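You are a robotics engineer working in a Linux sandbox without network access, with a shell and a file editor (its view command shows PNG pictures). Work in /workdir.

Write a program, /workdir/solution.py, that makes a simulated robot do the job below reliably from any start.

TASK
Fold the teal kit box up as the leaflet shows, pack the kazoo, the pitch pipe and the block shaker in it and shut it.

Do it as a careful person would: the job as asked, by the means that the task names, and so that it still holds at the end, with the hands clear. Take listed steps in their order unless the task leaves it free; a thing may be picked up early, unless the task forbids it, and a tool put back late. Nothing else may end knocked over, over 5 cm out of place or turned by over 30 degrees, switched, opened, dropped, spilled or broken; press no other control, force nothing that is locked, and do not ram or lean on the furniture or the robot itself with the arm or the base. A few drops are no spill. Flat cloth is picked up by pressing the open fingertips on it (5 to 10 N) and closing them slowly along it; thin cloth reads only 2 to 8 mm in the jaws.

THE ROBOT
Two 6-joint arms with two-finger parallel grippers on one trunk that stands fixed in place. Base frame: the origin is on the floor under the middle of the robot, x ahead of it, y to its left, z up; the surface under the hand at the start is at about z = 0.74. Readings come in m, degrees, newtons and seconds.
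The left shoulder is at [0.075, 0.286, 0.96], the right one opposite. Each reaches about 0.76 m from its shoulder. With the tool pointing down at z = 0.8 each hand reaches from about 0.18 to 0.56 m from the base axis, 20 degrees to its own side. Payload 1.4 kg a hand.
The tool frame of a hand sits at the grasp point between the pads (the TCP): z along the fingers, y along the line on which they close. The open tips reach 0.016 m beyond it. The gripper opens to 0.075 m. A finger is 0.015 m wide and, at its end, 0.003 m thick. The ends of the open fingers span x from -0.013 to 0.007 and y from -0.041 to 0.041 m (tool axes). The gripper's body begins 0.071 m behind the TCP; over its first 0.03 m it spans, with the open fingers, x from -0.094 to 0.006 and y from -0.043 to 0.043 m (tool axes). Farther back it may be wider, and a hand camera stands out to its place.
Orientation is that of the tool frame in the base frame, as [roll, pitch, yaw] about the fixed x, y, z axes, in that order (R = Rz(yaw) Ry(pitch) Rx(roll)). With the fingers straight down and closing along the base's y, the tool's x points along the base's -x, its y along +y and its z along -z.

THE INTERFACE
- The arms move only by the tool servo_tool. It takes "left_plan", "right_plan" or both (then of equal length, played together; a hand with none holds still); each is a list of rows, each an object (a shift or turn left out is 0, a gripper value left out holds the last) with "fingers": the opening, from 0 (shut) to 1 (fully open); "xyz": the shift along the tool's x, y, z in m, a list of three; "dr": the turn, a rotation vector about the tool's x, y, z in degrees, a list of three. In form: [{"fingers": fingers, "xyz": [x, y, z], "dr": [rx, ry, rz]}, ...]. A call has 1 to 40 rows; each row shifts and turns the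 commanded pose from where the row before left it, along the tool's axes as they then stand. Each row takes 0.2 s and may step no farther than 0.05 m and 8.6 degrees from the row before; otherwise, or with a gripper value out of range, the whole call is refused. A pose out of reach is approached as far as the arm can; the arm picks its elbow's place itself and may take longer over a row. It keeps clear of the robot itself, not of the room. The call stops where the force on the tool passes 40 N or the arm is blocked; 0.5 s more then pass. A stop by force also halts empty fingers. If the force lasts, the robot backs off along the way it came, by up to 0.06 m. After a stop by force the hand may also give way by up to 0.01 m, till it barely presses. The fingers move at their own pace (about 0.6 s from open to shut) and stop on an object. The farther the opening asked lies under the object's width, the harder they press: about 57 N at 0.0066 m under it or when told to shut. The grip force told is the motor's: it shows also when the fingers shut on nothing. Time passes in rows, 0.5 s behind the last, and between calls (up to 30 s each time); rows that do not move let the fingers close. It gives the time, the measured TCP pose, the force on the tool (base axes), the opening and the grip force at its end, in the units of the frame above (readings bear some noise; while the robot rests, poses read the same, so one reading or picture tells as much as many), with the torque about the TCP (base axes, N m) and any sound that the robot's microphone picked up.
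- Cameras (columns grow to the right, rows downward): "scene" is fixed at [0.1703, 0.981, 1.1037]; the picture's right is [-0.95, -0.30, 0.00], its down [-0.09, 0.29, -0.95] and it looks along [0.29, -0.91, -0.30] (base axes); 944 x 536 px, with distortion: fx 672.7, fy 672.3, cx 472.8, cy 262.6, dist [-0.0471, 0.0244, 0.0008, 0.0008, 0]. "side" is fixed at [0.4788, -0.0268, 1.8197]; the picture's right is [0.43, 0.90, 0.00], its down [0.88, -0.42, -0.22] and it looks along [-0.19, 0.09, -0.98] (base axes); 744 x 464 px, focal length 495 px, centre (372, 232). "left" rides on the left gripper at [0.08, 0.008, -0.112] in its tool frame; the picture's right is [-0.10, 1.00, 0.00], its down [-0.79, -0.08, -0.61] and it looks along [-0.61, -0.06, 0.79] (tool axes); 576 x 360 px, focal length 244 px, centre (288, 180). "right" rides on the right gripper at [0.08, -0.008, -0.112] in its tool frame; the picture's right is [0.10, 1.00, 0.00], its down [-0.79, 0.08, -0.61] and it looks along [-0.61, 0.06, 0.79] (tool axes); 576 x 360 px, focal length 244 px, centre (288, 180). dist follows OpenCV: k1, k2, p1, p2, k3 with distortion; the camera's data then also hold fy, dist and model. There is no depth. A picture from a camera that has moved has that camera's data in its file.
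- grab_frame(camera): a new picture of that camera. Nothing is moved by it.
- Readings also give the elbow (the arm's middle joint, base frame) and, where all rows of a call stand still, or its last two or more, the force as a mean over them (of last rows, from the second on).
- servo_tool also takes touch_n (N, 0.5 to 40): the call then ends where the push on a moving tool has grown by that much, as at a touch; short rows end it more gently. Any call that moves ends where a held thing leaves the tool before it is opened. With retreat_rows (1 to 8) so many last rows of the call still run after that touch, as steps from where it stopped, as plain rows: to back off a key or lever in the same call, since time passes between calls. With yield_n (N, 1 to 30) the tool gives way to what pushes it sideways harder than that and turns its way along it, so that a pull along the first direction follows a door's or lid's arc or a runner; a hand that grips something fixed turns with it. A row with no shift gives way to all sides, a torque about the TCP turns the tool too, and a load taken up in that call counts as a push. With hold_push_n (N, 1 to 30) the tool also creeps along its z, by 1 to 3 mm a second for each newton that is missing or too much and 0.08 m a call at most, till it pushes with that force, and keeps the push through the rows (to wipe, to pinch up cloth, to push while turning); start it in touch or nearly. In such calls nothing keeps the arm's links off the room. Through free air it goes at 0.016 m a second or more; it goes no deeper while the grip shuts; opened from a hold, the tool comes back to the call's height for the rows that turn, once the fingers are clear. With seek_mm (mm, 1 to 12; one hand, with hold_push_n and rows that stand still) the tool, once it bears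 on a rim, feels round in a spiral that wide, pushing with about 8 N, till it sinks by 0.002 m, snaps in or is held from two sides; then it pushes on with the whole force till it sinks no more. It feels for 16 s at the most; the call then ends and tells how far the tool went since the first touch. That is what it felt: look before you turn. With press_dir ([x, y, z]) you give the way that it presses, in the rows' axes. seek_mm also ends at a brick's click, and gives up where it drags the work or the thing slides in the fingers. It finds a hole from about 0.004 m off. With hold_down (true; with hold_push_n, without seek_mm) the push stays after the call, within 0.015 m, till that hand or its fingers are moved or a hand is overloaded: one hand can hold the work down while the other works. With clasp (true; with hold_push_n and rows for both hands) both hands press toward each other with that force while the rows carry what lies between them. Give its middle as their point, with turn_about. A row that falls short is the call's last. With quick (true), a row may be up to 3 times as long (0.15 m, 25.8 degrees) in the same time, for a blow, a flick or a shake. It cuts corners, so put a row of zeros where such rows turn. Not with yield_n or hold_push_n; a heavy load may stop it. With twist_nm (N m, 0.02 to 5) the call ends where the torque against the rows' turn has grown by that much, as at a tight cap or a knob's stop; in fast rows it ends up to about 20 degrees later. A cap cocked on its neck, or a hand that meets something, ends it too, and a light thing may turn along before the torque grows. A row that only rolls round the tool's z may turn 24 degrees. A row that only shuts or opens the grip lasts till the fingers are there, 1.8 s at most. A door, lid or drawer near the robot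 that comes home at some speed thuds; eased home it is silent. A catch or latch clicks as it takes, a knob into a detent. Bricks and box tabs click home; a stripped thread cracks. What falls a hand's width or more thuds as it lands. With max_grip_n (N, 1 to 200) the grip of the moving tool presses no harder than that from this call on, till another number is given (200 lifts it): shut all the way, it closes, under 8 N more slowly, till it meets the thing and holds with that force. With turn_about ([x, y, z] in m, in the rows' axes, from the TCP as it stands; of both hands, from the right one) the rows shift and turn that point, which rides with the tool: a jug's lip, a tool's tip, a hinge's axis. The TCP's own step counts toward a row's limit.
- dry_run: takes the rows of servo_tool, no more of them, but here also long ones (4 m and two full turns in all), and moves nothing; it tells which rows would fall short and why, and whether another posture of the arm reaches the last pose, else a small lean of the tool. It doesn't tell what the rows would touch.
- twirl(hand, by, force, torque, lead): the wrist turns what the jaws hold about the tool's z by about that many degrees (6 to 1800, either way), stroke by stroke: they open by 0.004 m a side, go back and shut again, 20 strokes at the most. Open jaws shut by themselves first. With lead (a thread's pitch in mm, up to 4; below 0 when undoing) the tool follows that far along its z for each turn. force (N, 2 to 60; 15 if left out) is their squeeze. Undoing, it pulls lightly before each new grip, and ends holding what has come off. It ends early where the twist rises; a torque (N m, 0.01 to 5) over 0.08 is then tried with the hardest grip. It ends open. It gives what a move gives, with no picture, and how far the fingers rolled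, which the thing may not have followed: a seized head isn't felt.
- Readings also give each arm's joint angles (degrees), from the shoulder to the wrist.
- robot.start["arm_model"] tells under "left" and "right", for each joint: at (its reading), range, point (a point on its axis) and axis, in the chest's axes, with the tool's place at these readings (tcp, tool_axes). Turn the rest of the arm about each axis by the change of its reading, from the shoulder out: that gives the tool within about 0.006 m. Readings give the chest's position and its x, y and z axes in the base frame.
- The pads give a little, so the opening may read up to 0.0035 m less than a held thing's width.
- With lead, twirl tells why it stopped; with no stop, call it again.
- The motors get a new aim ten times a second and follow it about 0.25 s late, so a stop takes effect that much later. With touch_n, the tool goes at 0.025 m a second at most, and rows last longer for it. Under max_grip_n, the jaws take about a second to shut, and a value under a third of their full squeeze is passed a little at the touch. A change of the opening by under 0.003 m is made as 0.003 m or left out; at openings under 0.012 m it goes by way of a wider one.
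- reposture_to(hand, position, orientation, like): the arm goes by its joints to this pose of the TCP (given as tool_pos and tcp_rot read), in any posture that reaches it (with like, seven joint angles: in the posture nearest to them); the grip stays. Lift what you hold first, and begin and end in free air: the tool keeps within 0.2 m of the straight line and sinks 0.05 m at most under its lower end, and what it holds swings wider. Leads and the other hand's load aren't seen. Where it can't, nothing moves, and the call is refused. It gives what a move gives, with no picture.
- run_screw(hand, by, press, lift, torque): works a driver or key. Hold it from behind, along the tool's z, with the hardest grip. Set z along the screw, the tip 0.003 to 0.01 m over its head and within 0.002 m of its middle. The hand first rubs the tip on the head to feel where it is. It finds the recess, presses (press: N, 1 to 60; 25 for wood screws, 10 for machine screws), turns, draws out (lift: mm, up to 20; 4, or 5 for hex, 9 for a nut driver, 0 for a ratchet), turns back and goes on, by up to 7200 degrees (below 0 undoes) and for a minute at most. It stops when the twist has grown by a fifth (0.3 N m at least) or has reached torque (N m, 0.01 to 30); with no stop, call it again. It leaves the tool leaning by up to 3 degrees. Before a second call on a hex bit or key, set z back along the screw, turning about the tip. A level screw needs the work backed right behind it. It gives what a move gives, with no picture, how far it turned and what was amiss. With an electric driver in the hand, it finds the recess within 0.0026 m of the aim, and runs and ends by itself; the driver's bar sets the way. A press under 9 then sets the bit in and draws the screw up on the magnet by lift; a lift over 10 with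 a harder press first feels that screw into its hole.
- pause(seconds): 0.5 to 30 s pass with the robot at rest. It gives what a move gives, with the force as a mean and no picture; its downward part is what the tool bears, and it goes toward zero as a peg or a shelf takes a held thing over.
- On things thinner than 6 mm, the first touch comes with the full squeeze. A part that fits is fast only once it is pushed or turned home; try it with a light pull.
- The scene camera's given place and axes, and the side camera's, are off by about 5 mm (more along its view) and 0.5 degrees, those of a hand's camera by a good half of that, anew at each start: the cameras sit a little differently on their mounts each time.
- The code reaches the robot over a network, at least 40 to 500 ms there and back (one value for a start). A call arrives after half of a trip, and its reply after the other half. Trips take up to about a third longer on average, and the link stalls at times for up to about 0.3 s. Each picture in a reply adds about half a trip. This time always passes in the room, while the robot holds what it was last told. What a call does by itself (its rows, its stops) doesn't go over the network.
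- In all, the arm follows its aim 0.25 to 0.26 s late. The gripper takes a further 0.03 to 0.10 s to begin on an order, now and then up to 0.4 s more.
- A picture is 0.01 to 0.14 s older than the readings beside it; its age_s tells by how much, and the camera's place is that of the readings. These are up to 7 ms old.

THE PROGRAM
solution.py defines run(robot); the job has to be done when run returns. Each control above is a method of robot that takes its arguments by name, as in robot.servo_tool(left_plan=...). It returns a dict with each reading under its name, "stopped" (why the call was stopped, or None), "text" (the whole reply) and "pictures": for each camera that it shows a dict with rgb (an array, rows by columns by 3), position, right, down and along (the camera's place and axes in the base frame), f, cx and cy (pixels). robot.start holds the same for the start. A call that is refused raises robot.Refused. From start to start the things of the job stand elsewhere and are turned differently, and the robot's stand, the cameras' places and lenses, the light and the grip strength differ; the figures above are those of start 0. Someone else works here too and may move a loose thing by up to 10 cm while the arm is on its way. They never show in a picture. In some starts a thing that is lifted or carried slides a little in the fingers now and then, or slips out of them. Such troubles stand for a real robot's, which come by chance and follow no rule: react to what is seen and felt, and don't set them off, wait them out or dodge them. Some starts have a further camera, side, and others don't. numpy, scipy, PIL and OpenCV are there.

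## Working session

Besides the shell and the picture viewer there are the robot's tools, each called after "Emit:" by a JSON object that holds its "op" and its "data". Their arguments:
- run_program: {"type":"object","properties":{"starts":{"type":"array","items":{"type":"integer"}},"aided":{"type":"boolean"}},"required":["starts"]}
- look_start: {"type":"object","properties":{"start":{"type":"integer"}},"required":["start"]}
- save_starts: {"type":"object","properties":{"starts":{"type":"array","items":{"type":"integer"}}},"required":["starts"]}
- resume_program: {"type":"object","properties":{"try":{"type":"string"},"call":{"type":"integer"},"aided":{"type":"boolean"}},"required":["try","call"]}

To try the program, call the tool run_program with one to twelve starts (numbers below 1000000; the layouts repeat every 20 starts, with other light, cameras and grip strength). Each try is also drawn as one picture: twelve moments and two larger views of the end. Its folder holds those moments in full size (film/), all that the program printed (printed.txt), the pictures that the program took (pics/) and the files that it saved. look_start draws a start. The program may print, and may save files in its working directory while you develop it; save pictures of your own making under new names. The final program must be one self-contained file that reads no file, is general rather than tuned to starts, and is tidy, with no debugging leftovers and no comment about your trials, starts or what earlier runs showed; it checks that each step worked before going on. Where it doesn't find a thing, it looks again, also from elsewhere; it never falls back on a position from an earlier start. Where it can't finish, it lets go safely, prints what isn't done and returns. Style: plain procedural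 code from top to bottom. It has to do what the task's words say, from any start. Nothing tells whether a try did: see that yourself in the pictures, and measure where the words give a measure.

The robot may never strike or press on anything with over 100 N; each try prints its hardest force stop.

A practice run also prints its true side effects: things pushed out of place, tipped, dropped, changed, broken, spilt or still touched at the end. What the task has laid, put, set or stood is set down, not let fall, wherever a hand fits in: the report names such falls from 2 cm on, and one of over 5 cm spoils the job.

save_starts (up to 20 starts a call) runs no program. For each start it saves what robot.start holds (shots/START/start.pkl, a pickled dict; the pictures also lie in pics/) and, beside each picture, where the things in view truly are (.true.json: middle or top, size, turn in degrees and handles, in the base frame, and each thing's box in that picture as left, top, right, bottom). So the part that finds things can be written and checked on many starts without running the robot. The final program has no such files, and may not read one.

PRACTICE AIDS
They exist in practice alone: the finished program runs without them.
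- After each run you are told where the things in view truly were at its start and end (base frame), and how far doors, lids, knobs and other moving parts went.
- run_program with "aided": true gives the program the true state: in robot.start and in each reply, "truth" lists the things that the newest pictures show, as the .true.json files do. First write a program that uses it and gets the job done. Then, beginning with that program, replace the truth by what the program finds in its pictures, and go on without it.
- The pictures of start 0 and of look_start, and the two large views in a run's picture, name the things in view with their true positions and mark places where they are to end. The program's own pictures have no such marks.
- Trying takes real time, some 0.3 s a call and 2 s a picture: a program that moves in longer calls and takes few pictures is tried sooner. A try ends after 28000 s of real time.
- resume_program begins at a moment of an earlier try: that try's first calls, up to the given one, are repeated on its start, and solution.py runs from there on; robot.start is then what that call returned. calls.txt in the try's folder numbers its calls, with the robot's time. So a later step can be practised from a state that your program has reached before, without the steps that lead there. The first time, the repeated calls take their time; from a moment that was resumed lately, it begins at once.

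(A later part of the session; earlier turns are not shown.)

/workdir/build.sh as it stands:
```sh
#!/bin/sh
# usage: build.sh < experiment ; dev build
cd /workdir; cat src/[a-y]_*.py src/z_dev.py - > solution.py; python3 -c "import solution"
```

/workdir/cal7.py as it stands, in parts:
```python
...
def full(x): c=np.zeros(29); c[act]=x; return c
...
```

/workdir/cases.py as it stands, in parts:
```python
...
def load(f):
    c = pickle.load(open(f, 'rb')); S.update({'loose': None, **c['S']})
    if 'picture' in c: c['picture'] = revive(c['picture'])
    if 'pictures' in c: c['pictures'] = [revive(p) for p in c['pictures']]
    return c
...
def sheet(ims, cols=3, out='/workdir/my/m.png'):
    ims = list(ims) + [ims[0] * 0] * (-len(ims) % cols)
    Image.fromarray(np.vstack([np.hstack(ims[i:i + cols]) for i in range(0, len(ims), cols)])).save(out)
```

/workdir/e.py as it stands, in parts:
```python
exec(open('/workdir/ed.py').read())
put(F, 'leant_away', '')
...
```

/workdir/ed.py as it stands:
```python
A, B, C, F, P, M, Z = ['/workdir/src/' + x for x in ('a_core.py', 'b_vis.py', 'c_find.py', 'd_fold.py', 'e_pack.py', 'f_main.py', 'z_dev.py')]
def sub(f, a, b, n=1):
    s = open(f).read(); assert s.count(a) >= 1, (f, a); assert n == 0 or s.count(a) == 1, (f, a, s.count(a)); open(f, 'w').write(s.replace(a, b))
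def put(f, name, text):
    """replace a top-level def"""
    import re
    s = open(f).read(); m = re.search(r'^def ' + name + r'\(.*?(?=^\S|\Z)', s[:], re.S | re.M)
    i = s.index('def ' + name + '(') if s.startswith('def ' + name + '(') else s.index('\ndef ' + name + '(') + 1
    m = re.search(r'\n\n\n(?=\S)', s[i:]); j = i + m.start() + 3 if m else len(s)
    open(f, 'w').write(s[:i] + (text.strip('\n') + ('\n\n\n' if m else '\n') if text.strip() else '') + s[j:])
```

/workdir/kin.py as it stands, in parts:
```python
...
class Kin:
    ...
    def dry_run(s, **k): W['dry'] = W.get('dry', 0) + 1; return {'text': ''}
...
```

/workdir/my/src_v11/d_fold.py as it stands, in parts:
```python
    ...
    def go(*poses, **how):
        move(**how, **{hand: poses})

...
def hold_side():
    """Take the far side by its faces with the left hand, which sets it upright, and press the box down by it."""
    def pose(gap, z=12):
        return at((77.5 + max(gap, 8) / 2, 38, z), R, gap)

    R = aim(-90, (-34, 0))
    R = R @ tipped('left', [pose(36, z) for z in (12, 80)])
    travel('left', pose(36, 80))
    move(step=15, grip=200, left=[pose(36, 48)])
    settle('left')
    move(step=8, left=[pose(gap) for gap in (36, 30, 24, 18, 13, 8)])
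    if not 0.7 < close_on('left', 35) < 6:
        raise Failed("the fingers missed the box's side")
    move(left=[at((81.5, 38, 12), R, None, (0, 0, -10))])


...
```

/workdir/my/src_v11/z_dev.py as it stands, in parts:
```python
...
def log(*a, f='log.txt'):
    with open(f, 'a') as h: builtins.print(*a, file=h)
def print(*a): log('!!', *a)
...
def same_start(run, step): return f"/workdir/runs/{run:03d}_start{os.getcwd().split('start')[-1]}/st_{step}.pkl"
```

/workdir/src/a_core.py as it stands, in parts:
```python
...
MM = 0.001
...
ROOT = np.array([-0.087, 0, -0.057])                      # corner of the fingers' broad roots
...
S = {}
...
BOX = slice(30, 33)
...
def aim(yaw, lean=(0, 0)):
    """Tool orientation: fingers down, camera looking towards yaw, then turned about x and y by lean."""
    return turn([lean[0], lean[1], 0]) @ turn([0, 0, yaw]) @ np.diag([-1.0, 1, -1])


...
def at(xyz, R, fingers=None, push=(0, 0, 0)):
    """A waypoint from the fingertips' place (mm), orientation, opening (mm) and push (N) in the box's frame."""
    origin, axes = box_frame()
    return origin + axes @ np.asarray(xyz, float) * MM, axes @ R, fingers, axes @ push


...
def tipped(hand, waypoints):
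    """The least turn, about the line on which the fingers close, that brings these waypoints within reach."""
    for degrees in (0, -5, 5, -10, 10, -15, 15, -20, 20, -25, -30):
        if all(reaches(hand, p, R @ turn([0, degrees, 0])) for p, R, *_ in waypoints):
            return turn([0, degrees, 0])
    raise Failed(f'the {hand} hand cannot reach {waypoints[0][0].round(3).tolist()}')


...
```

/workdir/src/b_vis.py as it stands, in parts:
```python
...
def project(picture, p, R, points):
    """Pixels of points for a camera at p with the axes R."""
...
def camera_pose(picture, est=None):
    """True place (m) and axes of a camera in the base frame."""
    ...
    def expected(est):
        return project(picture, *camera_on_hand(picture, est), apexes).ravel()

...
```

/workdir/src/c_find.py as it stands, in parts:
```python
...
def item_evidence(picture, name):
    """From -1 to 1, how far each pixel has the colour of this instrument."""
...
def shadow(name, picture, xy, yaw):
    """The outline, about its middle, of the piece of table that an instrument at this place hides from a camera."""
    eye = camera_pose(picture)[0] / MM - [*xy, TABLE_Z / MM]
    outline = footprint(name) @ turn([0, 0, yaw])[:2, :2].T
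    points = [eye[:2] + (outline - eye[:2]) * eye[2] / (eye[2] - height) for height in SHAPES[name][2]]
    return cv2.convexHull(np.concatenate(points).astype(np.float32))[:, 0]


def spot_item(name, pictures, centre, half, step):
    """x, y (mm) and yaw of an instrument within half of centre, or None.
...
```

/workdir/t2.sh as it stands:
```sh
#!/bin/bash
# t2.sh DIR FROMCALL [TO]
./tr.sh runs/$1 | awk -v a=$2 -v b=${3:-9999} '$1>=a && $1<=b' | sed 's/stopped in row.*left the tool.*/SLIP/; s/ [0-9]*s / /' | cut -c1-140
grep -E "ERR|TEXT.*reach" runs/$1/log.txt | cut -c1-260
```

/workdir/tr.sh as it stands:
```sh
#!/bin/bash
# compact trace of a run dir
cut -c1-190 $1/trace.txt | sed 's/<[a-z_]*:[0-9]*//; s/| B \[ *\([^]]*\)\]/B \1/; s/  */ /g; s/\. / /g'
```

```bash
cd /workdir && cat > my/t5.py <<'E'
exec(open('/workdir/cases.py').read())
import sys
ims=[]
for f in sys.argv[1:]:
    r,s,n=f.split('_',2); c=load(glob.glob(f'/workdir/runs/{r}_start{s}/c/spot_{n}*')[0]); nm=c['name']
    g=spot_item(nm,c['pictures'],*c['args']); print(f,nm,g,c['true'],S['est'][BOX])
    for p in c['pictures'][:2]:
        e=item_evidence(p,nm)*p['usable']; im=p['rgb'].copy(); P,R=camera_pose(p)
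        cs,_=cv2.findContours((e>0).astype(np.uint8),cv2.RETR_LIST,cv2.CHAIN_APPROX_NONE); cv2.drawContours(im,cs,-1,(255,0,255),1)
        if g is not None:
            o=shadow(nm,p,g[:2],g[2])+g[:2]; cv2.polylines(im,[(project(p,P,R,np.c_[o*MM,np.full(len(o),.74)])).astype(np.int32)],True,(0,255,0),1)
        ims.append(im)
sheet(ims,2)
E
python3 my/t5.py 099_11_559_64 099_24_523_66 101_22_024_9 101_43_028_9; grep -h 'spot kazoo' runs/101_start22/log.txt runs/101_start43/log.txt
```

```text
099_11_559_64 pitch pipe [262.64 118.66   0.  ] [ 479. -306.  161.    9.    0.] [375.64  48.66  -3.46]
099_24_523_66 pitch pipe [258.02 125.83   0.  ] [ 558. -140.   61.    9.    0.] [372.52  52.83  -2.71]
101_22_024_9 kazoo [ 441.5 -177.5   51. ] [ 453. -155.   48.   13.    0.] [377.98 160.14  11.43]
101_43_028_9 kazoo [ 206.  -198.5  219. ] [ 207. -195.   42.   13.    0.] [304.39  79.7    4.01]
  24 spot kazoo n2 [ 441.5 -177.5   51. ] true [ 453. -155.   48.   13.    0.]
  682 spot kazoo n1 [ 458.5 -156.   228. ] true [ 453. -155.   48.   13.    0.]
  684 spot kazoo n1 [ 450.5 -158.   228. ] true [ 453. -155.   48.   13.    0.]
  705 spot kazoo n1 [339.6  59.7 267. ] true [340.  60.  88.  16.   0.]
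  728 spot kazoo n1 [336.8  62.6 270. ] true [340.  60.  88.  16.   0.]
  750 spot kazoo n1 [339.4  72.4 267. ] true [340.  60.  88.  16.   0.]
  28 spot kazoo n2 [ 206.  -198.5  219. ] true [ 207. -195.   42.   13.    0.]
  590 spot kazoo n1 [ 202.5 -200.5  222. ] true [ 207. -195.   42.   13.    0.]
  599 spot kazoo n1 [ 200.5 -199.5  219. ] true [ 207. -195.   42.   13.    0.]
  615 spot kazoo n1 [ 422.5 -242.   249. ] true [ 423. -235.   70.   13.    0.]
  632 spot kazoo n1 [331.2  57.2 267. ] true [331.  59.  89.  16.   0.]
  656 spot kazoo n1 [331.   57.1 267. ] true [331.  59.  89.  16.   0.]
```

View /workdir/my/m.png

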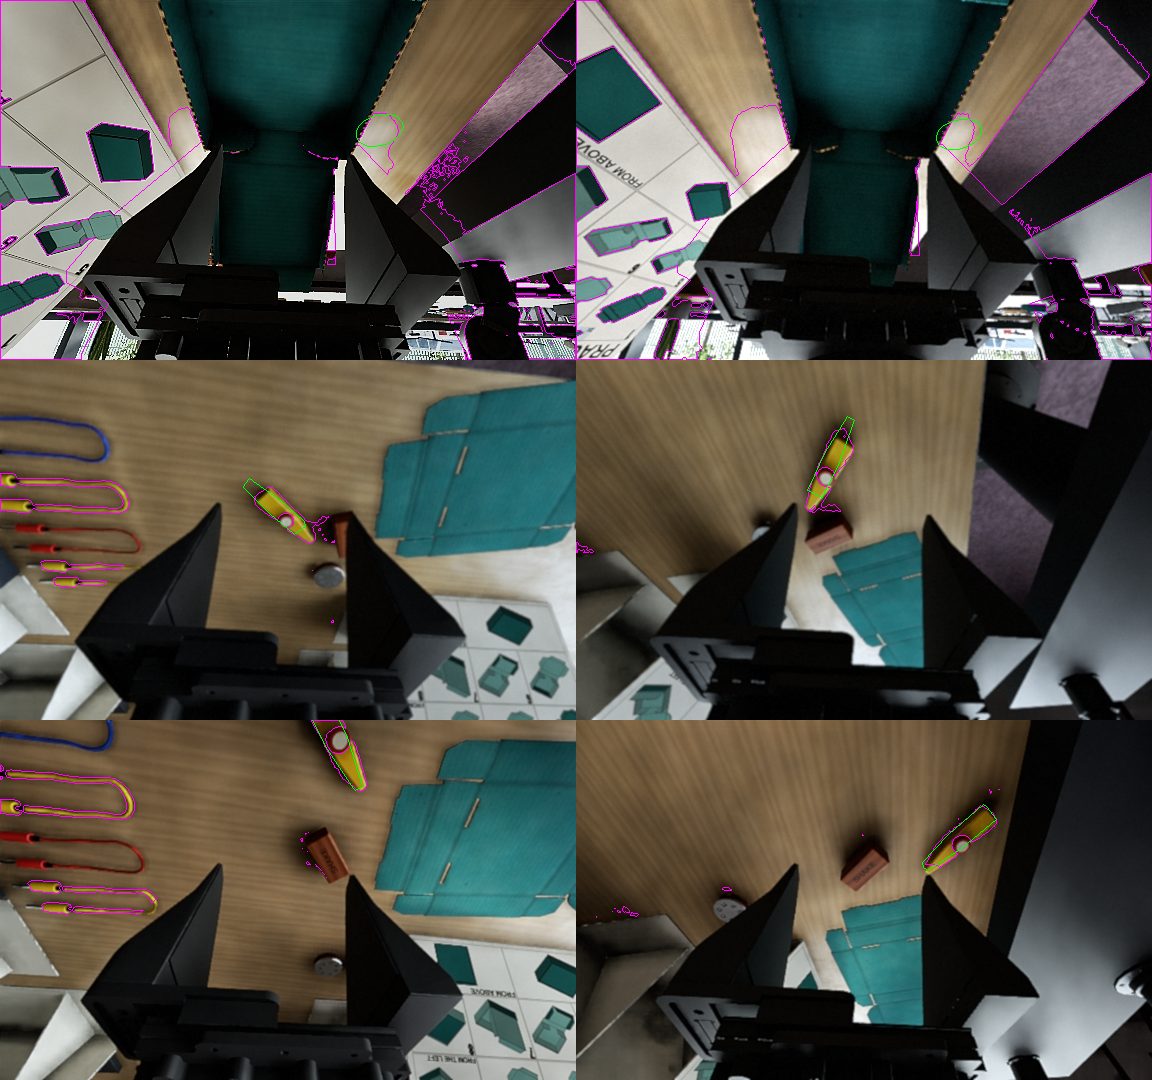

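```bash
cd /workdir && echo 'def exp(robot): go(robot, 7, 7, same_start(101, 6))' | ./build.sh
```

```text
(no output)
```

Emit:
{"op": "resume_program", "data": {"try": "101_start22", "call": 300, "aided": true}}

```text
start 22: the program ran to its end; ended at 1086 s after 116 calls; force stops 0; side effects: none; picture: runs/102_start22/film.png
truly, at the start (base frame, m): teal kit box middle [0.378, 0.158, 0.741], turned 11.0 degrees; kazoo middle [0.453, -0.155, 0.753], turned -132.0 degrees; teal kit box inside top [0.378, 0.16, 0.743], turned 11.0 degrees; pitch pipe middle [0.569, -0.071, 0.749], turned 15.0 degrees; block shaker middle [0.473, -0.063, 0.755], turned 17.0 degrees; teal kit box left side middle [0.276, 0.139, 0.741], turned to 0.0 degrees (shut 90.0, open 0.0); teal kit box back wall middle [0.358, 0.265, 0.741], turned to -0.0 degrees (shut 90.0, open 0.0); teal kit box left back ear middle [0.256, 0.246, 0.741], turned to 0.0 degrees (shut 90.0, open 0.0); teal kit box right side middle [0.481, 0.177, 0.741], turned to 0.0 degrees (shut 90.0, open 0.0); teal kit box front wall middle [0.399, 0.051, 0.741], turned to -0.0 degrees (shut 90.0, open 0.0); teal kit box right back ear middle [0.461, 0.284, 0.741], turned to 0.0 degrees (shut 90.0, open 0.0); teal kit box left front ear middle [0.297, 0.029, 0.741], turned to -0.0 degrees (shut 90.0, open 0.0); teal kit box wall top middle [0.403, 0.025, 0.741], turned to -0.0 degrees (shut 90.0, open 0.0); teal kit box inner wall middle [0.408, 0.0, 0.741], turned to 0.0 degrees (shut 90.0, open 0.0); teal kit box right front ear middle [0.501, 0.067, 0.741], turned to -0.0 degrees (shut 90.0, open 0.0); teal kit box lid middle [0.339, 0.368, 0.741], turned to 0.0 degrees (shut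 90.0, open 0.0)
truly, at the end (base frame, m): teal kit box middle [0.353, 0.039, 0.742], turned -2.0 degrees; kazoo middle [0.453, -0.155, 0.753], turned -132.0 degrees; teal kit box inside top [0.353, 0.041, 0.743], turned -2.0 degrees; pitch pipe middle [0.569, -0.071, 0.749], turned 15.0 degrees; block shaker middle [0.355, -0.22, 0.755], turned 5.0 degrees; blue patch lead middle [0.365, -0.457, 0.743]; teal kit box lid flap middle [0.363, 0.351, 0.742], turned to 0.0 degrees (shut 90.0, open 0.0); yellow patch lead middle [0.445, -0.457, 0.743]; blue patch plug middle [0.345, -0.562, 0.747], turned 111.0 degrees; blue patch plug middle [0.385, -0.562, 0.747], turned 12.0 degrees; yellow patch plug middle [0.425, -0.562, 0.747], turned 171.0 degrees; teal kit box left lid wing middle [0.266, 0.258, 0.742], turned to 0.0 degrees (shut 90.0, open 0.0); teal kit box lid middle [0.36, 0.252, 0.741], turned to -0.0 degrees (shut 90.0, open 0.0); yellow patch plug middle [0.465, -0.562, 0.747], turned 14.0 degrees; red patch lead middle [0.525, -0.457, 0.743]; teal kit box right lid wing middle [0.454, 0.252, 0.742], turned to 0.3 degrees (shut 90.0, open 0.0)
truly, parts that move: teal kit box left side turns from 90 (shut) to 0 (open) degrees: 0 at the start, 0 to 133.7 on the way, 88.9 at the end; teal kit box back wall turns from 90 (shut) to 0 (open) degrees: -0 at the start, -0.2 to 0.3 on the way, 0 at the end; teal kit box left back ear turns from 90 (shut) to 0 (open) degrees: 0 at the start, -0.9 to 145.2 on the way, 86 at the end; teal kit box right side turns from 90 (shut) to 0 (open) degrees: 0 at the start, 0 to 126.9 on the way, 90.1 at the end; teal kit box front wall turns from 90 (shut) to 0 (open) degrees: -0 at the start, -0.1 to 91.4 on the way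, 89.4 at the end; teal kit box right back ear turns from 90 (shut) to 0 (open) degrees: 0 at the start, 0 to 142.1 on the way, 84.2 at the end; teal kit box left front ear turns from 90 (shut) to 0 (open) degrees: -0 at the start, -0 to 138.1 on the way, 89.6 at the end; teal kit box wall top turns from 90 (shut) to 0 (open) degrees: -0 at the start, -1.7 to 82.9 on the way, 82.9 at the end
```

```bash
cd /workdir && cat runs/102_start22/log.txt | cut -c1-200; ./t2.sh 102_start22 314 350 | cut -c1-120
```

```text
  303 fit r ok 216/362 d[ 5. -3.  1.]  box [355.  41.  -3.] err [-0.  1. -1.]
   TEXT stopped in row 6 (right hand): the held thing left the tool; the commanded pose is now the measured one
   TEXT stopped in row 4 (right hand): the held thing left the tool; the commanded pose is now the measured one
   TEXT stopped in row 5 (right hand): the held thing left the tool; the commanded pose is now the measured one
   TEXT right hand out of reach, approached as far as the arm can: row 1 (row 1: the arm would meet the other arm; short by 0.008 m and 1.0 degrees)
   TEXT right hand out of reach, approached as far as the arm can: row 1 (row 1: the arm would meet the other arm; short by 0.008 m and 4.0 degrees)
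   TEXT right hand out of reach, approached as far as the arm can: row 1 (row 1: the arm would meet the other arm; short by 0.001 m and 5.0 degrees)
   TEXT right hand out of reach, approached as far as the arm can: row 1 (row 1: the arm would meet the other arm; short by 0.006 m and 6.0 degrees)
   TEXT right hand out of reach, approached as far as the arm can: row 1 (row 1: the arm would meet the other arm; short by 0.0 m and 7.0 degrees)
   TEXT right hand out of reach, approached as far as the arm can: row 1 (row 1: the arm would meet the other arm; short by 0.01 m and 8.0 degrees)
   TEXT right hand out of reach, approached as far as the arm can: row 1 (row 1: the arm would meet the other arm; short by 0.001 m and 8.0 degrees)
   TEXT right hand out of reach, approached as far as the arm can: row 1 (row 1: the arm would meet the other arm; short by 0.006 m and 8.0 degrees)
   TEXT right hand out of reach, approached as far as the arm can: row 1 (row 1: the arm would meet the other arm; short by 0.0 m and 8.0 degrees)
   TEXT right hand out of reach, approached as far as the arm can: row 1 (row 1: the arm would meet the other arm; short by 0.003 m and 9.0 degrees)
   TEXT right hand out of reach, approached as far as the arm can: row 1 (row 1: the arm would meet the other arm; short by 0.0 m and 9.0 degrees)
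   TEXT right hand out of reach, approached as far as the arm can: row 1 (row 1: the arm would meet the other arm; short by 0.001 m and 9.0 degrees)
   TEXT right hand out of reach, approached as far as the arm can: row 1 (row 1: the arm would meet the other arm; short by 0.0 m and 9.0 degrees)
   TEXT right hand out of reach, approached as far as the arm can: row 1 (row 1: the arm would meet the other arm; short by 0.0 m and 9.0 degrees)
   TEXT right hand out of reach, approached as far as the arm can: row 1 (row 1: the arm would meet the other arm; short by 0.0 m and 9.0 degrees)
!! Trying to lock the inner wall: the inner wall's tabs do not click into their slots.
[348 934s real 128] FAILED | nS88 nBE86 fS90 FW90 fBE84 nFE90 WT58 IW118 fFE90 | box [355.  39.  -2.] | l [81.7 39.6 12.3] g2.2 | r [-51.6 -83.6  13.4] g12.6
   TEXT right hand out of reach, approached as far as the arm can: row 1 (row 1: the arm would meet the other arm; short by 0.009 m and 8.0 degrees)
  357 fit l ok 199/311 d[4. 1. 2.]  box [352.  40.  -2.] err [ 1.  1. -0.]
  375 fit l ok 195/306 d[ 5. -3.  1.]  box [353.  41.  -1.] err [ 0.  1. -0.]
  385 fit r ok 179/226 d[ 2. -1.  0.] FW53/49(n48) IW93/72(n5) box [352.  42.  -2.] err [0. 3. 0.]
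   TEXT right hand out of reach, approached as far as the arm can: row 1 (row 1: the arm can't take that pose from this posture; short by 0.0 m and 5.0 degrees)
   TEXT right hand out of reach, approached as far as the arm can: row 1 (row 1: the arm can't take that pose from this posture; short by 0.0 m and 7.0 degrees)
   SOUND heard: click, click
[415 1085s real 304] == 7 lock_front_wall | nS89 nBE86 fS90 FW89 fBE84 nFE90 WT83 IW96 fFE90 | box [353.  39.  -2.]
   resume 7 at 416
!! The box is folded, packed and shut.
314 insist:278 | nS87 FW90 WT45 IW122 B 355 40 -2 | r[-49.3 -77 19.3] g15.2/3 F[-0 -0 0.] SLIP
315 insist:278 | B 355 40 -2 | r[-49.5 -77.8 18 ] g15.2/3 F[-2 -2 3.] 
316 insist:278 | IW122 B 355 40 -2 | r[-50.3 -80.2 18.3] g15.2/3 F[-4 -1 0.] 
317 insist:278 | B 355 40 -2 | r[-50.5 -80 17.5] g15.2/2 F[-0 0 4.] 
318 insist:278 | B 355 40 -2 | r[-50.5 -80 17.5] g15.2/2 F[-0 1 4.] 
319 insist:278 | B 355 40 -2 | r[-50.5 -80 17.5] g15.2/2 F[-1 0 5.] 
320 close_on:333 | WT50 IW124 B 355 40 -2 | r[-51.4 -81.5 16.6] g10.4/16 F[-2 -1 4.] 
321 close_on:333 | WT56 IW123 B 355 40 -2 | r[-50.9 -82.2 16.2] g8.9/23 F[-1 -1 4.] 
322 close_on:333 | WT58 IW122 B 355 40 -2 | r[-50.9 -82.3 16 ] g8.9/23 F[-1 0 4.] 
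323 insist:278 | WT53 IW120 B 356 40 -2 | r[-50.8 -81.4 14.5] g12.9/1 F[-2 -0 4.] 
324 insist:278 | B 355 40 -2 | r[-50.8 -81.4 14.5] g12.9/2 F[ 1 -0 4.] 
325 close_on:333 | WT56 IW122 B 355 40 -2 | r[-51.2 -82.9 14 ] g9.2/16 F[-1 -1 4.] 
326 close_on:333 | WT57 B 355 40 -2 | r[-51.5 -83.2 13.9] g8.5/35 F[-1 0 4.] 
327 close_on:333 | B 355 40 -2 | r[-51.5 -83.2 13.9] g8.5/35 F[-2 -0 3.] 
328 insist:278 | WT56 IW120 B 355 40 -2 | r[-51.4 -82.8 13.5] g11.8/1 F[-0 1 6.] 
329 insist:278 | nS88 B 355 40 -2 | r[-51.4 -82.8 13.5] g11.8/0 F[1 1 5.] 
330 close_on:333 | WT58 IW122 B 355 40 -2 | r[-51.7 -83.3 13.4] g8.5/29 F[-2 -1 3.] 
331 close_on:333 | B 355 40 -2 | r[-51.7 -83.3 13.4] g8.5/29 F[-2 0 3.] 
332 insist:278 | IW119 B 355 40 -2 | r[-51.4 -83.3 13.3] g12.6/0 F[0 1 5.] 
333 insist:278 | B 355 40 -2 | r[-51.4 -83.3 13.3] g12.6/0 F[0 1 6.] 
334 close_on:333 | IW121 B 355 40 -2 | r[-51.8 -83.3 13.2] g8.5/26 F[-2 -1 3.] 
335 close_on:333 | B 355 40 -2 | r[-51.8 -83.3 13.2] g8.5/25 F[-2 -1 3.] 
336 insist:278 | IW117 B 355 39 -2 | r[-51.1 -82.4 13.3] g12.6/0 F[2 1 5.] 
337 insist:278 | B 355 39 -2 | r[-51.1 -82.4 13.3] g12.6/0 F[1 0 5.] 
338 close_on:333 | WT59 IW121 B 355 40 -2 | r[-51.5 -83.3 13.3] g8.5/27 F[1 2 4.] 
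339 close_on:333 | B 355 40 -2 | r[-51.5 -83.3 13.3] g8.5/26 F[1 3 3.] 
340 insist:278 | IW118 B 355 39 -2 | r[-51.5 -83.5 13.3] g12.6/0 F[0 1 4.] 
341 insist:278 | B 355 39 -2 | r[-51.5 -83.5 13.3] g12.6/0 F[1 1 5.] 
342 close_on:333 | IW120 B 355 39 -2 | r[-51.3 -83.6 13.4] g8.5/25 F[2 3 2.] 
343 close_on:333 | B 355 39 -2 | r[-51.5 -83.6 13.4] g8.5/25 F[-0 1 2.] 
344 insist:278 | IW117 B 355 39 -2 | r[-51.5 -83.3 13.3] g12.6/1 F[ 0 -0 6.] 
345 insist:278 | B 355 39 -2 | r[-51.5 -83.3 13.3] g12.6/0 F[1 1 6.] 
346 close_on:333 | IW121 B 355 39 -2 | r[-51.5 -83.5 13.4] g8.5/25 F[1 1 2.] 
347 close_on:333 | B 355 39 -2 | r[-51.6 -83.5 13.4] g8.5/25 F[1 1 2.] 
348 insist:278 | IW118 B 355 39 -2 | r[-51.6 -83.6 13.4] g12.6/0 F[-1 0 4.] 
350 insist:278 | nFE90 WT56 IW108 B 355 39 -2 | r[-51.7 -85 13.4] g32.6/0 F[-1 -1 4.] 
   TEXT right hand out of reach, approached as far as the arm can: row 1 (row 1: the arm would meet the other arm; short
   TEXT right hand out of reach, approached as far as the arm can: row 1 (row 1: the arm would meet the other arm; short
   TEXT right hand out of reach, approached as far as the arm can: row 1 (row 1: the arm would meet the other arm; short
   TEXT right hand out of reach, approached as far as the arm can: row 1 (row 1: the arm would meet the other arm; short
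   TEXT right hand out of reach, approached as far as the arm can: row 1 (row 1: the arm would meet the other arm; short
   TEXT right hand out of reach, approached as far as the arm can: row 1 (row 1: the arm would meet the other arm; short
   TEXT right hand out of reach, approached as far as the arm can: row 1 (row 1: the arm would meet the other arm; short
   TEXT right hand out of reach, approached as far as the arm can: row 1 (row 1: the arm would meet the other arm; short
   TEXT right hand out of reach, approached as far as the arm can: row 1 (row 1: the arm would meet the other arm; short
   TEXT right hand out of reach, approached as far as the arm can: row 1 (row 1: the arm would meet the other arm; short
   TEXT right hand out of reach, approached as far as the arm can: row 1 (row 1: the arm would meet the other arm; short
   TEXT right hand out of reach, approached as far as the arm can: row 1 (row 1: the arm would meet the other arm; short
   TEXT right hand out of reach, approached as far as the arm can: row 1 (row 1: the arm would meet the other arm; short
   TEXT right hand out of reach, approached as far as the arm can: row 1 (row 1: the arm would meet the other arm; short
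   TEXT right hand out of reach, approached as far as the arm can: row 1 (row 1: the arm would meet the other arm; short
   TEXT right hand out of reach, approached as far as the arm can: row 1 (row 1: the arm would meet the other arm; short
   TEXT right hand out of reach, approached as far as the arm can: row 1 (row 1: the arm can't take that pose from this 
   TEXT right hand out of reach, approached as far as the arm can: row 1 (row 1: the arm can't take that pose from this 
```

```bash
cd /workdir && python3 - <<'E'
exec(open('/workdir/ed.py').read())
sub(F,'''    """Take the far side by its faces with the left hand, which sets it upright, and press the box down by it."""
    def pose(gap, z=12):
        return at((77.5 + max(gap, 8) / 2, 38, z), R, gap)

    R = aim(-90, (-34, 0))
    R = R @ tipped('left', [pose(36, z) for z in (12, 80)])
''','''    """Take the far side by its faces with the left hand, which sets it upright, and press the box down by it.

    The hand leans well towards the lid, which leaves the other one room at the front wall.
    """
    def pose(gap, z=14):
        return at((77.5 + max(gap, 8) / 2, 39, z), R, gap)

    R = aim(-90, (-42, 0))
    R = R @ tipped('left', [pose(36, z) for z in (14, 80)])
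''')
sub(F,"at((81.5, 38, 12), R","at((81.5, 39, 14), R")
E
grep 'resume 5' runs/101_start22/log.txt runs/099_start14/log.txt; ./build.sh <<'E'
_close_on = close_on
def close_on(hand, n):
    if S['bearing'][hand] is ROOT:
        log('   DRY', S['robot'].dry_run(right_plan=[{'xyz': [0, 0.004, 0]}] * 15)['text'][:260])
    return _close_on(hand, n)
def exp(robot): go(robot, 6, 7, same_start(101 if 'start22' in os.getcwd() else 99, 5))
E
```

```text
runs/101_start22/log.txt:   resume 5 at 249
runs/099_start14/log.txt:   resume 5 at 286
```

Emit:
{"op": "resume_program", "data": {"try": "101_start22", "call": 249, "aided": true}}

```text
start 22: the program ran to its end; ended at 937 s after 88 calls; force stops 0; side effects: none; picture: runs/103_start22/film.png
truly, at the start (base frame, m): teal kit box middle [0.378, 0.158, 0.741], turned 11.0 degrees; kazoo middle [0.453, -0.155, 0.753], turned -132.0 degrees; teal kit box inside top [0.378, 0.16, 0.743], turned 11.0 degrees; pitch pipe middle [0.569, -0.071, 0.749], turned 15.0 degrees; block shaker middle [0.473, -0.063, 0.755], turned 17.0 degrees; teal kit box left side middle [0.276, 0.139, 0.741], turned to 0.0 degrees (shut 90.0, open 0.0); teal kit box back wall middle [0.358, 0.265, 0.741], turned to -0.0 degrees (shut 90.0, open 0.0); teal kit box left back ear middle [0.256, 0.246, 0.741], turned to 0.0 degrees (shut 90.0, open 0.0); teal kit box right side middle [0.481, 0.177, 0.741], turned to 0.0 degrees (shut 90.0, open 0.0); teal kit box front wall middle [0.399, 0.051, 0.741], turned to -0.0 degrees (shut 90.0, open 0.0); teal kit box right back ear middle [0.461, 0.284, 0.741], turned to 0.0 degrees (shut 90.0, open 0.0); teal kit box left front ear middle [0.297, 0.029, 0.741],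 turned to -0.0 degrees (shut 90.0, open 0.0); teal kit box wall top middle [0.403, 0.025, 0.741], turned to -0.0 degrees (shut 90.0, open 0.0); teal kit box inner wall middle [0.408, 0.0, 0.741], turned to 0.0 degrees (shut 90.0, open 0.0); teal kit box right front ear middle [0.501, 0.067, 0.741], turned to -0.0 degrees (shut 90.0, open 0.0); teal kit box lid middle [0.339, 0.368, 0.741], turned to 0.0 degrees (shut 90.0, open 0.0)
truly, at the end (base frame, m): teal kit box middle [0.357, 0.04, 0.742], turned -3.0 degrees; kazoo middle [0.453, -0.155, 0.753], turned -132.0 degrees; teal kit box inside top [0.357, 0.042, 0.743], turned -3.0 degrees; pitch pipe middle [0.569, -0.071, 0.749], turned 15.0 degrees; block shaker middle [0.355, -0.22, 0.755], turned 5.0 degrees; blue patch lead middle [0.365, -0.457, 0.743]; teal kit box lid flap middle [0.371, 0.353, 0.742], turned to 0.0 degrees (shut 90.0, open 0.0); yellow patch lead middle [0.445, -0.457, 0.743]; blue patch plug middle [0.345, -0.562, 0.747], turned 111.0 degrees; blue patch plug middle [0.385, -0.562, 0.747], turned 12.0 degrees; teal kit box left lid wing middle [0.273, 0.261, 0.742], turned to 0.0 degrees (shut 90.0, open 0.0); yellow patch plug middle [0.425, -0.562, 0.747], turned 171.0 degrees; teal kit box lid middle [0.367, 0.253, 0.741], turned to -0.0 degrees (shut 90.0, open 0.0); yellow patch plug middle [0.465, -0.562, 0.747], turned 14.0 degrees; red patch lead middle [0.525, -0.457, 0.743]; teal kit box right lid wing middle [0.461, 0.252, 0.742], turned to 0.1 degrees (shut 90.0, open 0.0)
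truly, parts that move: teal kit box left side turns from 90 (shut) to 0 (open) degrees: 0 at the start, 0 to 133.7 on the way, 88.8 at the end; teal kit box back wall turns from 90 (shut) to 0 (open) degrees: -0 at the start, -0.1 to 0.2 on the way, -0 at the end; teal kit box left back ear turns from 90 (shut) to 0 (open) degrees: 0 at the start, -0.9 to 145.2 on the way, 86.1 at the end; teal kit box right side turns from 90 (shut) to 0 (open) degrees: 0 at the start, 0 to 126.9 on the way, 91.7 at the end; teal kit box front wall turns from 90 (shut) to 0 (open) degrees: -0 at the start, -0.1 to 91.6 on the way, 89.4 at the end; teal kit box right back ear turns from 90 (shut) to 0 (open) degrees: 0 at the start, 0 to 142.1 on the way, 75.4 at the end; teal kit box left front ear turns from 90 (shut) to 0 (open) degrees: -0 at the start, -0 to 138.1 on the way, 89.6 at the end; teal kit box wall top turns from 90 (shut) to 0 (open) degrees: -0 at the start, -1.7 to 80.6 on the way, 80.5 at the end
```

```bash
cd /workdir && cat runs/103_start22/log.txt | cut -c1-280; ./t2.sh 103_start22 250 350 | sed -n '/hold_side/,$p' | cut -c1-120
```

```text
  251 fit l ok 206/291 d[-1. -2. -1.]  box [400. 127. -14.] err [-1.  3. -0.]
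  265 fit l ok 172/251 d[ 2. -7. -1.]  box [354.  44.  -5.] err [ 0. -1. -0.]
  283 fit l ok 187/282 d[ 1. -5. -1.]  box [356.  42.  -2.] err [-1. -0. -0.]
  292 fit r ok 157/283 d[-2.  2.  1.]  box [357.  41.  -2.] err [-1.  1.  0.]
[302 868s real 157] == 6 raise_front_wall | nS76 nBE86 fS90 FW51 fBE84 nFE82 IW31 fFE87 | box [357.  41.  -3.]
   resume 6 at 302
  305 fit r ok 158/372 d[ 1. -1.  0.]  box [357.  41.  -2.] err [ 0. -0.  1.]
   TEXT stopped in row 7 (right hand): the held thing left the tool; the commanded pose is now the measured one
   DRY right hand would fall short: row 10, 11, 12, 13, 14, 15 (row 10: the arm would meet the other arm; short by 0.004 m and 0.0 degrees; no clear posture reaches the last pose from here; it does with the tool turned by [10.0, 10.0, -4.0] degrees about the base axe
   TEXT right hand out of reach, approached as far as the arm can: row 1 (row 1: the arm can't take that pose from this posture; short by 0.0 m and 5.0 degrees)
   DRY right hand would fall short: row 9, 10, 11, 12, 13, 14, 15 (row 9: the arm would meet the other arm; short by 0.004 m and 0.0 degrees; no clear posture reaches the last pose from here; it does with the tool turned by [10.0, 10.0, -5.0] degrees about the base a
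   SOUND heard: click, click
[336 937s real 249] == 7 lock_front_wall | nS89 nBE86 fS92 FW89 fBE75 nFE90 WT80 IW98 fFE90 | box [357.  40.  -3.]
   resume 7 at 337
!! The box is folded, packed and shut.
285 hold_side:1168 | B 357 42 -2 | l[97.5 38.6 48.7] g35.5/0 F[-1 -1 2.] 
286 hold_side:1170 | fS82 B 354 42 -3 | l[82.7 36.8 15.2] g7.0/0 F[ 3 -1 -2.] 
287 close_on:333 | fS90 B 358 40 -2 | l[82.4 36.6 15.1] g2.2/34 F[6 0 1.] 
288 close_on:333 | B 358 40 -2 | l[82.3 36.6 15 ] g2.2/34 F[3 1 1.] 
289 hold_side:1173 | B 358 40 -2 | l[81.4 38.1 12.1] g2.2/35 F[ 0 -0 8.] 
291 travel:249 | B 358 40 -2 | r[ -15 -164.5 115.9] g74.4/0 F[-1 0 1.] 
293 travel:249 | B 358 40 -2 | r[ -15.9 -160.4 65.7] g44.4/0 F[0 1 1.] 
294 pull_front_wall:1146 | B 358 40 -2 | r[ -18 -149.2 29.7] g35.5/0 F[ 0 -1 2.] 
295 settle:325 | B 358 40 -2 | r[ -17.2 -148.7 26.4] g35.5/0 F[-1 -0 2.] 
296 settle:325 | B 358 40 -2 | r[ -13.9 -148.5 28.7] g35.5/0 F[ 2 -0 -2.] 
297 pull_front_wall:1148 | B 358 40 -2 | r[ -14.1 -142.8 14.3] g29.6/0 F[-2 -1 2.] 
298 close_on:333 | WT0 IW68 B 358 40 -2 | r[ -14.6 -141.1 13.6] g2.2/29 F[-0 -1 2.] 
299 close_on:333 | B 358 40 -2 | r[ -14.6 -141.1 13.6] g2.2/29 F[0 0 1.] 
300 pull_front_wall:1151 | nS76 FW90 nFE90 WT-2 IW2 fFE90 B 356 41 -3 | r[-15.3 -81.6 67.5] g2.2/29 F[-3 -7 -2.] 
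301 pull_front_wall:1152 | B 356 42 -3 
302 pull_front_wall:1154 | FW51 nFE82 WT0 IW31 fFE87 B 357 41 -3 | r[ -13.2 -118.8 105.9] g45.1/0 F[-0 -1 -1.] 
304 travel:249 | B 357 41 -3 | r[ -13.5 -163.8 117.7] g75.1/0 F[ 3 2 -0.] 
306 roll_inner_wall:1203 | B 357 41 -3 | r[ -46.6 -168.5 59.2] g55.9/0 F[-0 1 2.] 
307 roll_inner_wall:1204 | FW80 nFE87 WT3 IW48 fFE89 B 357 41 -3 | r[-47.2 -95.8 52 ] g71.0/0 F[ 0 -2 1.] 
308 insist:278 | FW85 nFE88 WT6 IW68 B 357 41 -3 | r[-47.8 -81.6 42.5] g64.0/1 F[-2 -2 3.] 
309 insist:278 | FW89 nFE96 WT8 IW79 B 357 41 -3 | r[-47.9 -73.6 36.1] g56.2/1 F[-1 -2 6.] 
310 insist:278 | nS79 FW91 nFE98 WT9 IW84 fFE90 B 357 41 -3 | r[-48.4 -71.7 33.6] g52.5/2 F[ 0 -3 8.] 
311 insist:278 | nS80 FW92 nFE99 WT11 IW87 fFE112 B 357 41 -3 | r[-48.5 -68 35.5] g42.5/2 F[-0 -5 10.] 
312 insist:278 | nS83 FW90 nFE91 WT14 IW112 fFE90 B 357 41 -3 | r[-48.3 -69.8 27.2] g32.2/2 F[-2 -4 8.] 
313 insist:278 | nS85 FW89 nFE90 WT30 IW117 B 357 41 -3 | r[-47.3 -73.4 23.1] g22.6/14 F[-1 -3 10.] 
314 insist:278 | nS87 FW90 WT44 IW123 B 357 41 -3 | r[-46.5 -77.6 21.5] g13.7/7 F[-1 -0 -0.] SLIP
315 insist:278 | B 357 41 -3 | l[80.2 39.7 11.7] g2.2/35 F[ 2 1 12.] 
316 insist:278 | B 357 41 -3 | r[-46.8 -77.9 20.4] g13.7/5 F[-1 -1 4.] 
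317 insist:278 | WT46 B 357 41 -3 | r[-47.8 -80.5 20.2] g13.3/4 F[-3 -1 3.] 
318 insist:278 | B 357 41 -3 | r[-48.9 -80.1 19 ] g13.3/4 F[-2 -1 6.] 
319 insist:278 | WT49 IW121 B 357 41 -3 | r[-51.7 -80.6 13.5] g16.3/1 F[ 1 2 10.] 
320 insist:278 | B 357 41 -3 | r[-52.2 -80.7 12.3] g16.3/1 F[-1 1 14.] 
322 close_on:333 | WT54 IW123 B 357 41 -3 | r[-52.6 -81.4 11.6] g9.6/22 F[-2 -1 15.] 
323 close_on:333 | WT57 IW122 B 357 41 -3 | r[-52.2 -82 11.5] g8.9/20 F[ 1 1 13.] 
324 close_on:333 | WT58 IW121 B 357 41 -3 | r[-52.2 -82.1 11.4] g8.9/19 F[ 0 0 14.] 
325 insist:278 | WT56 IW118 B 357 40 -3 | r[-51 -81.2 14.5] g12.9/0 F[-0 -0 2.] 
326 insist:278 | nS88 WT61 IW113 B 357 40 -3 | r[-52.3 -80.6 10.6] g12.9/2 F[-1 1 16.] 
328 close_on:333 | WT65 IW115 B 357 41 -3 | r[-52.7 -82.2 9.9] g8.9/37 F[-1 0 18.] 
329 close_on:333 | B 357 41 -3 | r[-52.8 -82.3 9.9] g8.9/37 F[-2 -1 18.] 
330 insist:278 | nS89 FW90 WT80 IW98 B 357 41 -3 | r[-52.7 -83 8.9] g12.9/1 F[-0 0 18.] heard: click, click 
331 insist:278 | FW90 nFE90 B 357 41 -3 | r[-52.1 -88.9 13.1] g29.6/0 F[ 0 -1 4.] 
332 insist:278 | FW89 nFE90 B 357 41 -3 | r[-46.2 -84 98.6] g30.0/0 F[ 1 -1 -2.] 
333 travel:249 | B 357 40 -3 | r[ -16.8 -460.4 241.2] g0.0/43 F[3 0 0.] 
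334 insist:278 | fS92 fBE75 B 357 40 -3 | l[78.6 42.1 7.9] g24.4/0 F[0 0 0.] 
335 insist:278 | B 357 40 -3 | l[ 78.4 106.5 100.6] g24.4/0 F[ 2 -0 -2.] 
336 travel:249 | B 357 40 -3 | l[-53.7 374.9 241 ] g0.0/40 F[ 1 1 -0.] 
   TEXT right hand out of reach, approached as far as the arm can: row 1 (row 1: the arm can't take that pose from this 
```

```bash
cd /workdir && python3 - <<'E'
exec(open('/workdir/ed.py').read())
sub(F,"/ 2, 39, z)","/ 2, 33, z)"); sub(F,"at((81.5, 39, 14), R","at((81.5, 33, 14), R")
E
python3 kin.py 40 1 3 16 13 | cut -c1-40,150-; echo 'def exp(robot): go(robot)' | ./build.sh; rm -rf my/src_v12; cp -r src my/src_v12; df -h /workdir | tail -1
```

```text
1 467 1647s x>0.223 dry129 slide[317. 100. -210.  -13.]; aside pitc[ 370. -210.   11.]; OK
3 454 1609s x>0.209 dry97 slide[324. 100. -250.   12.]; OK
16 467 1629s x>0.199 dry124 slide[322. 130. -210.   17.]; aside pitc[ 330. -210.    4.]; OK
13 405 1466s x>0.242 dry37 slide[360.  4
/dev/vda        252G  5.5G   76G   7% /
```

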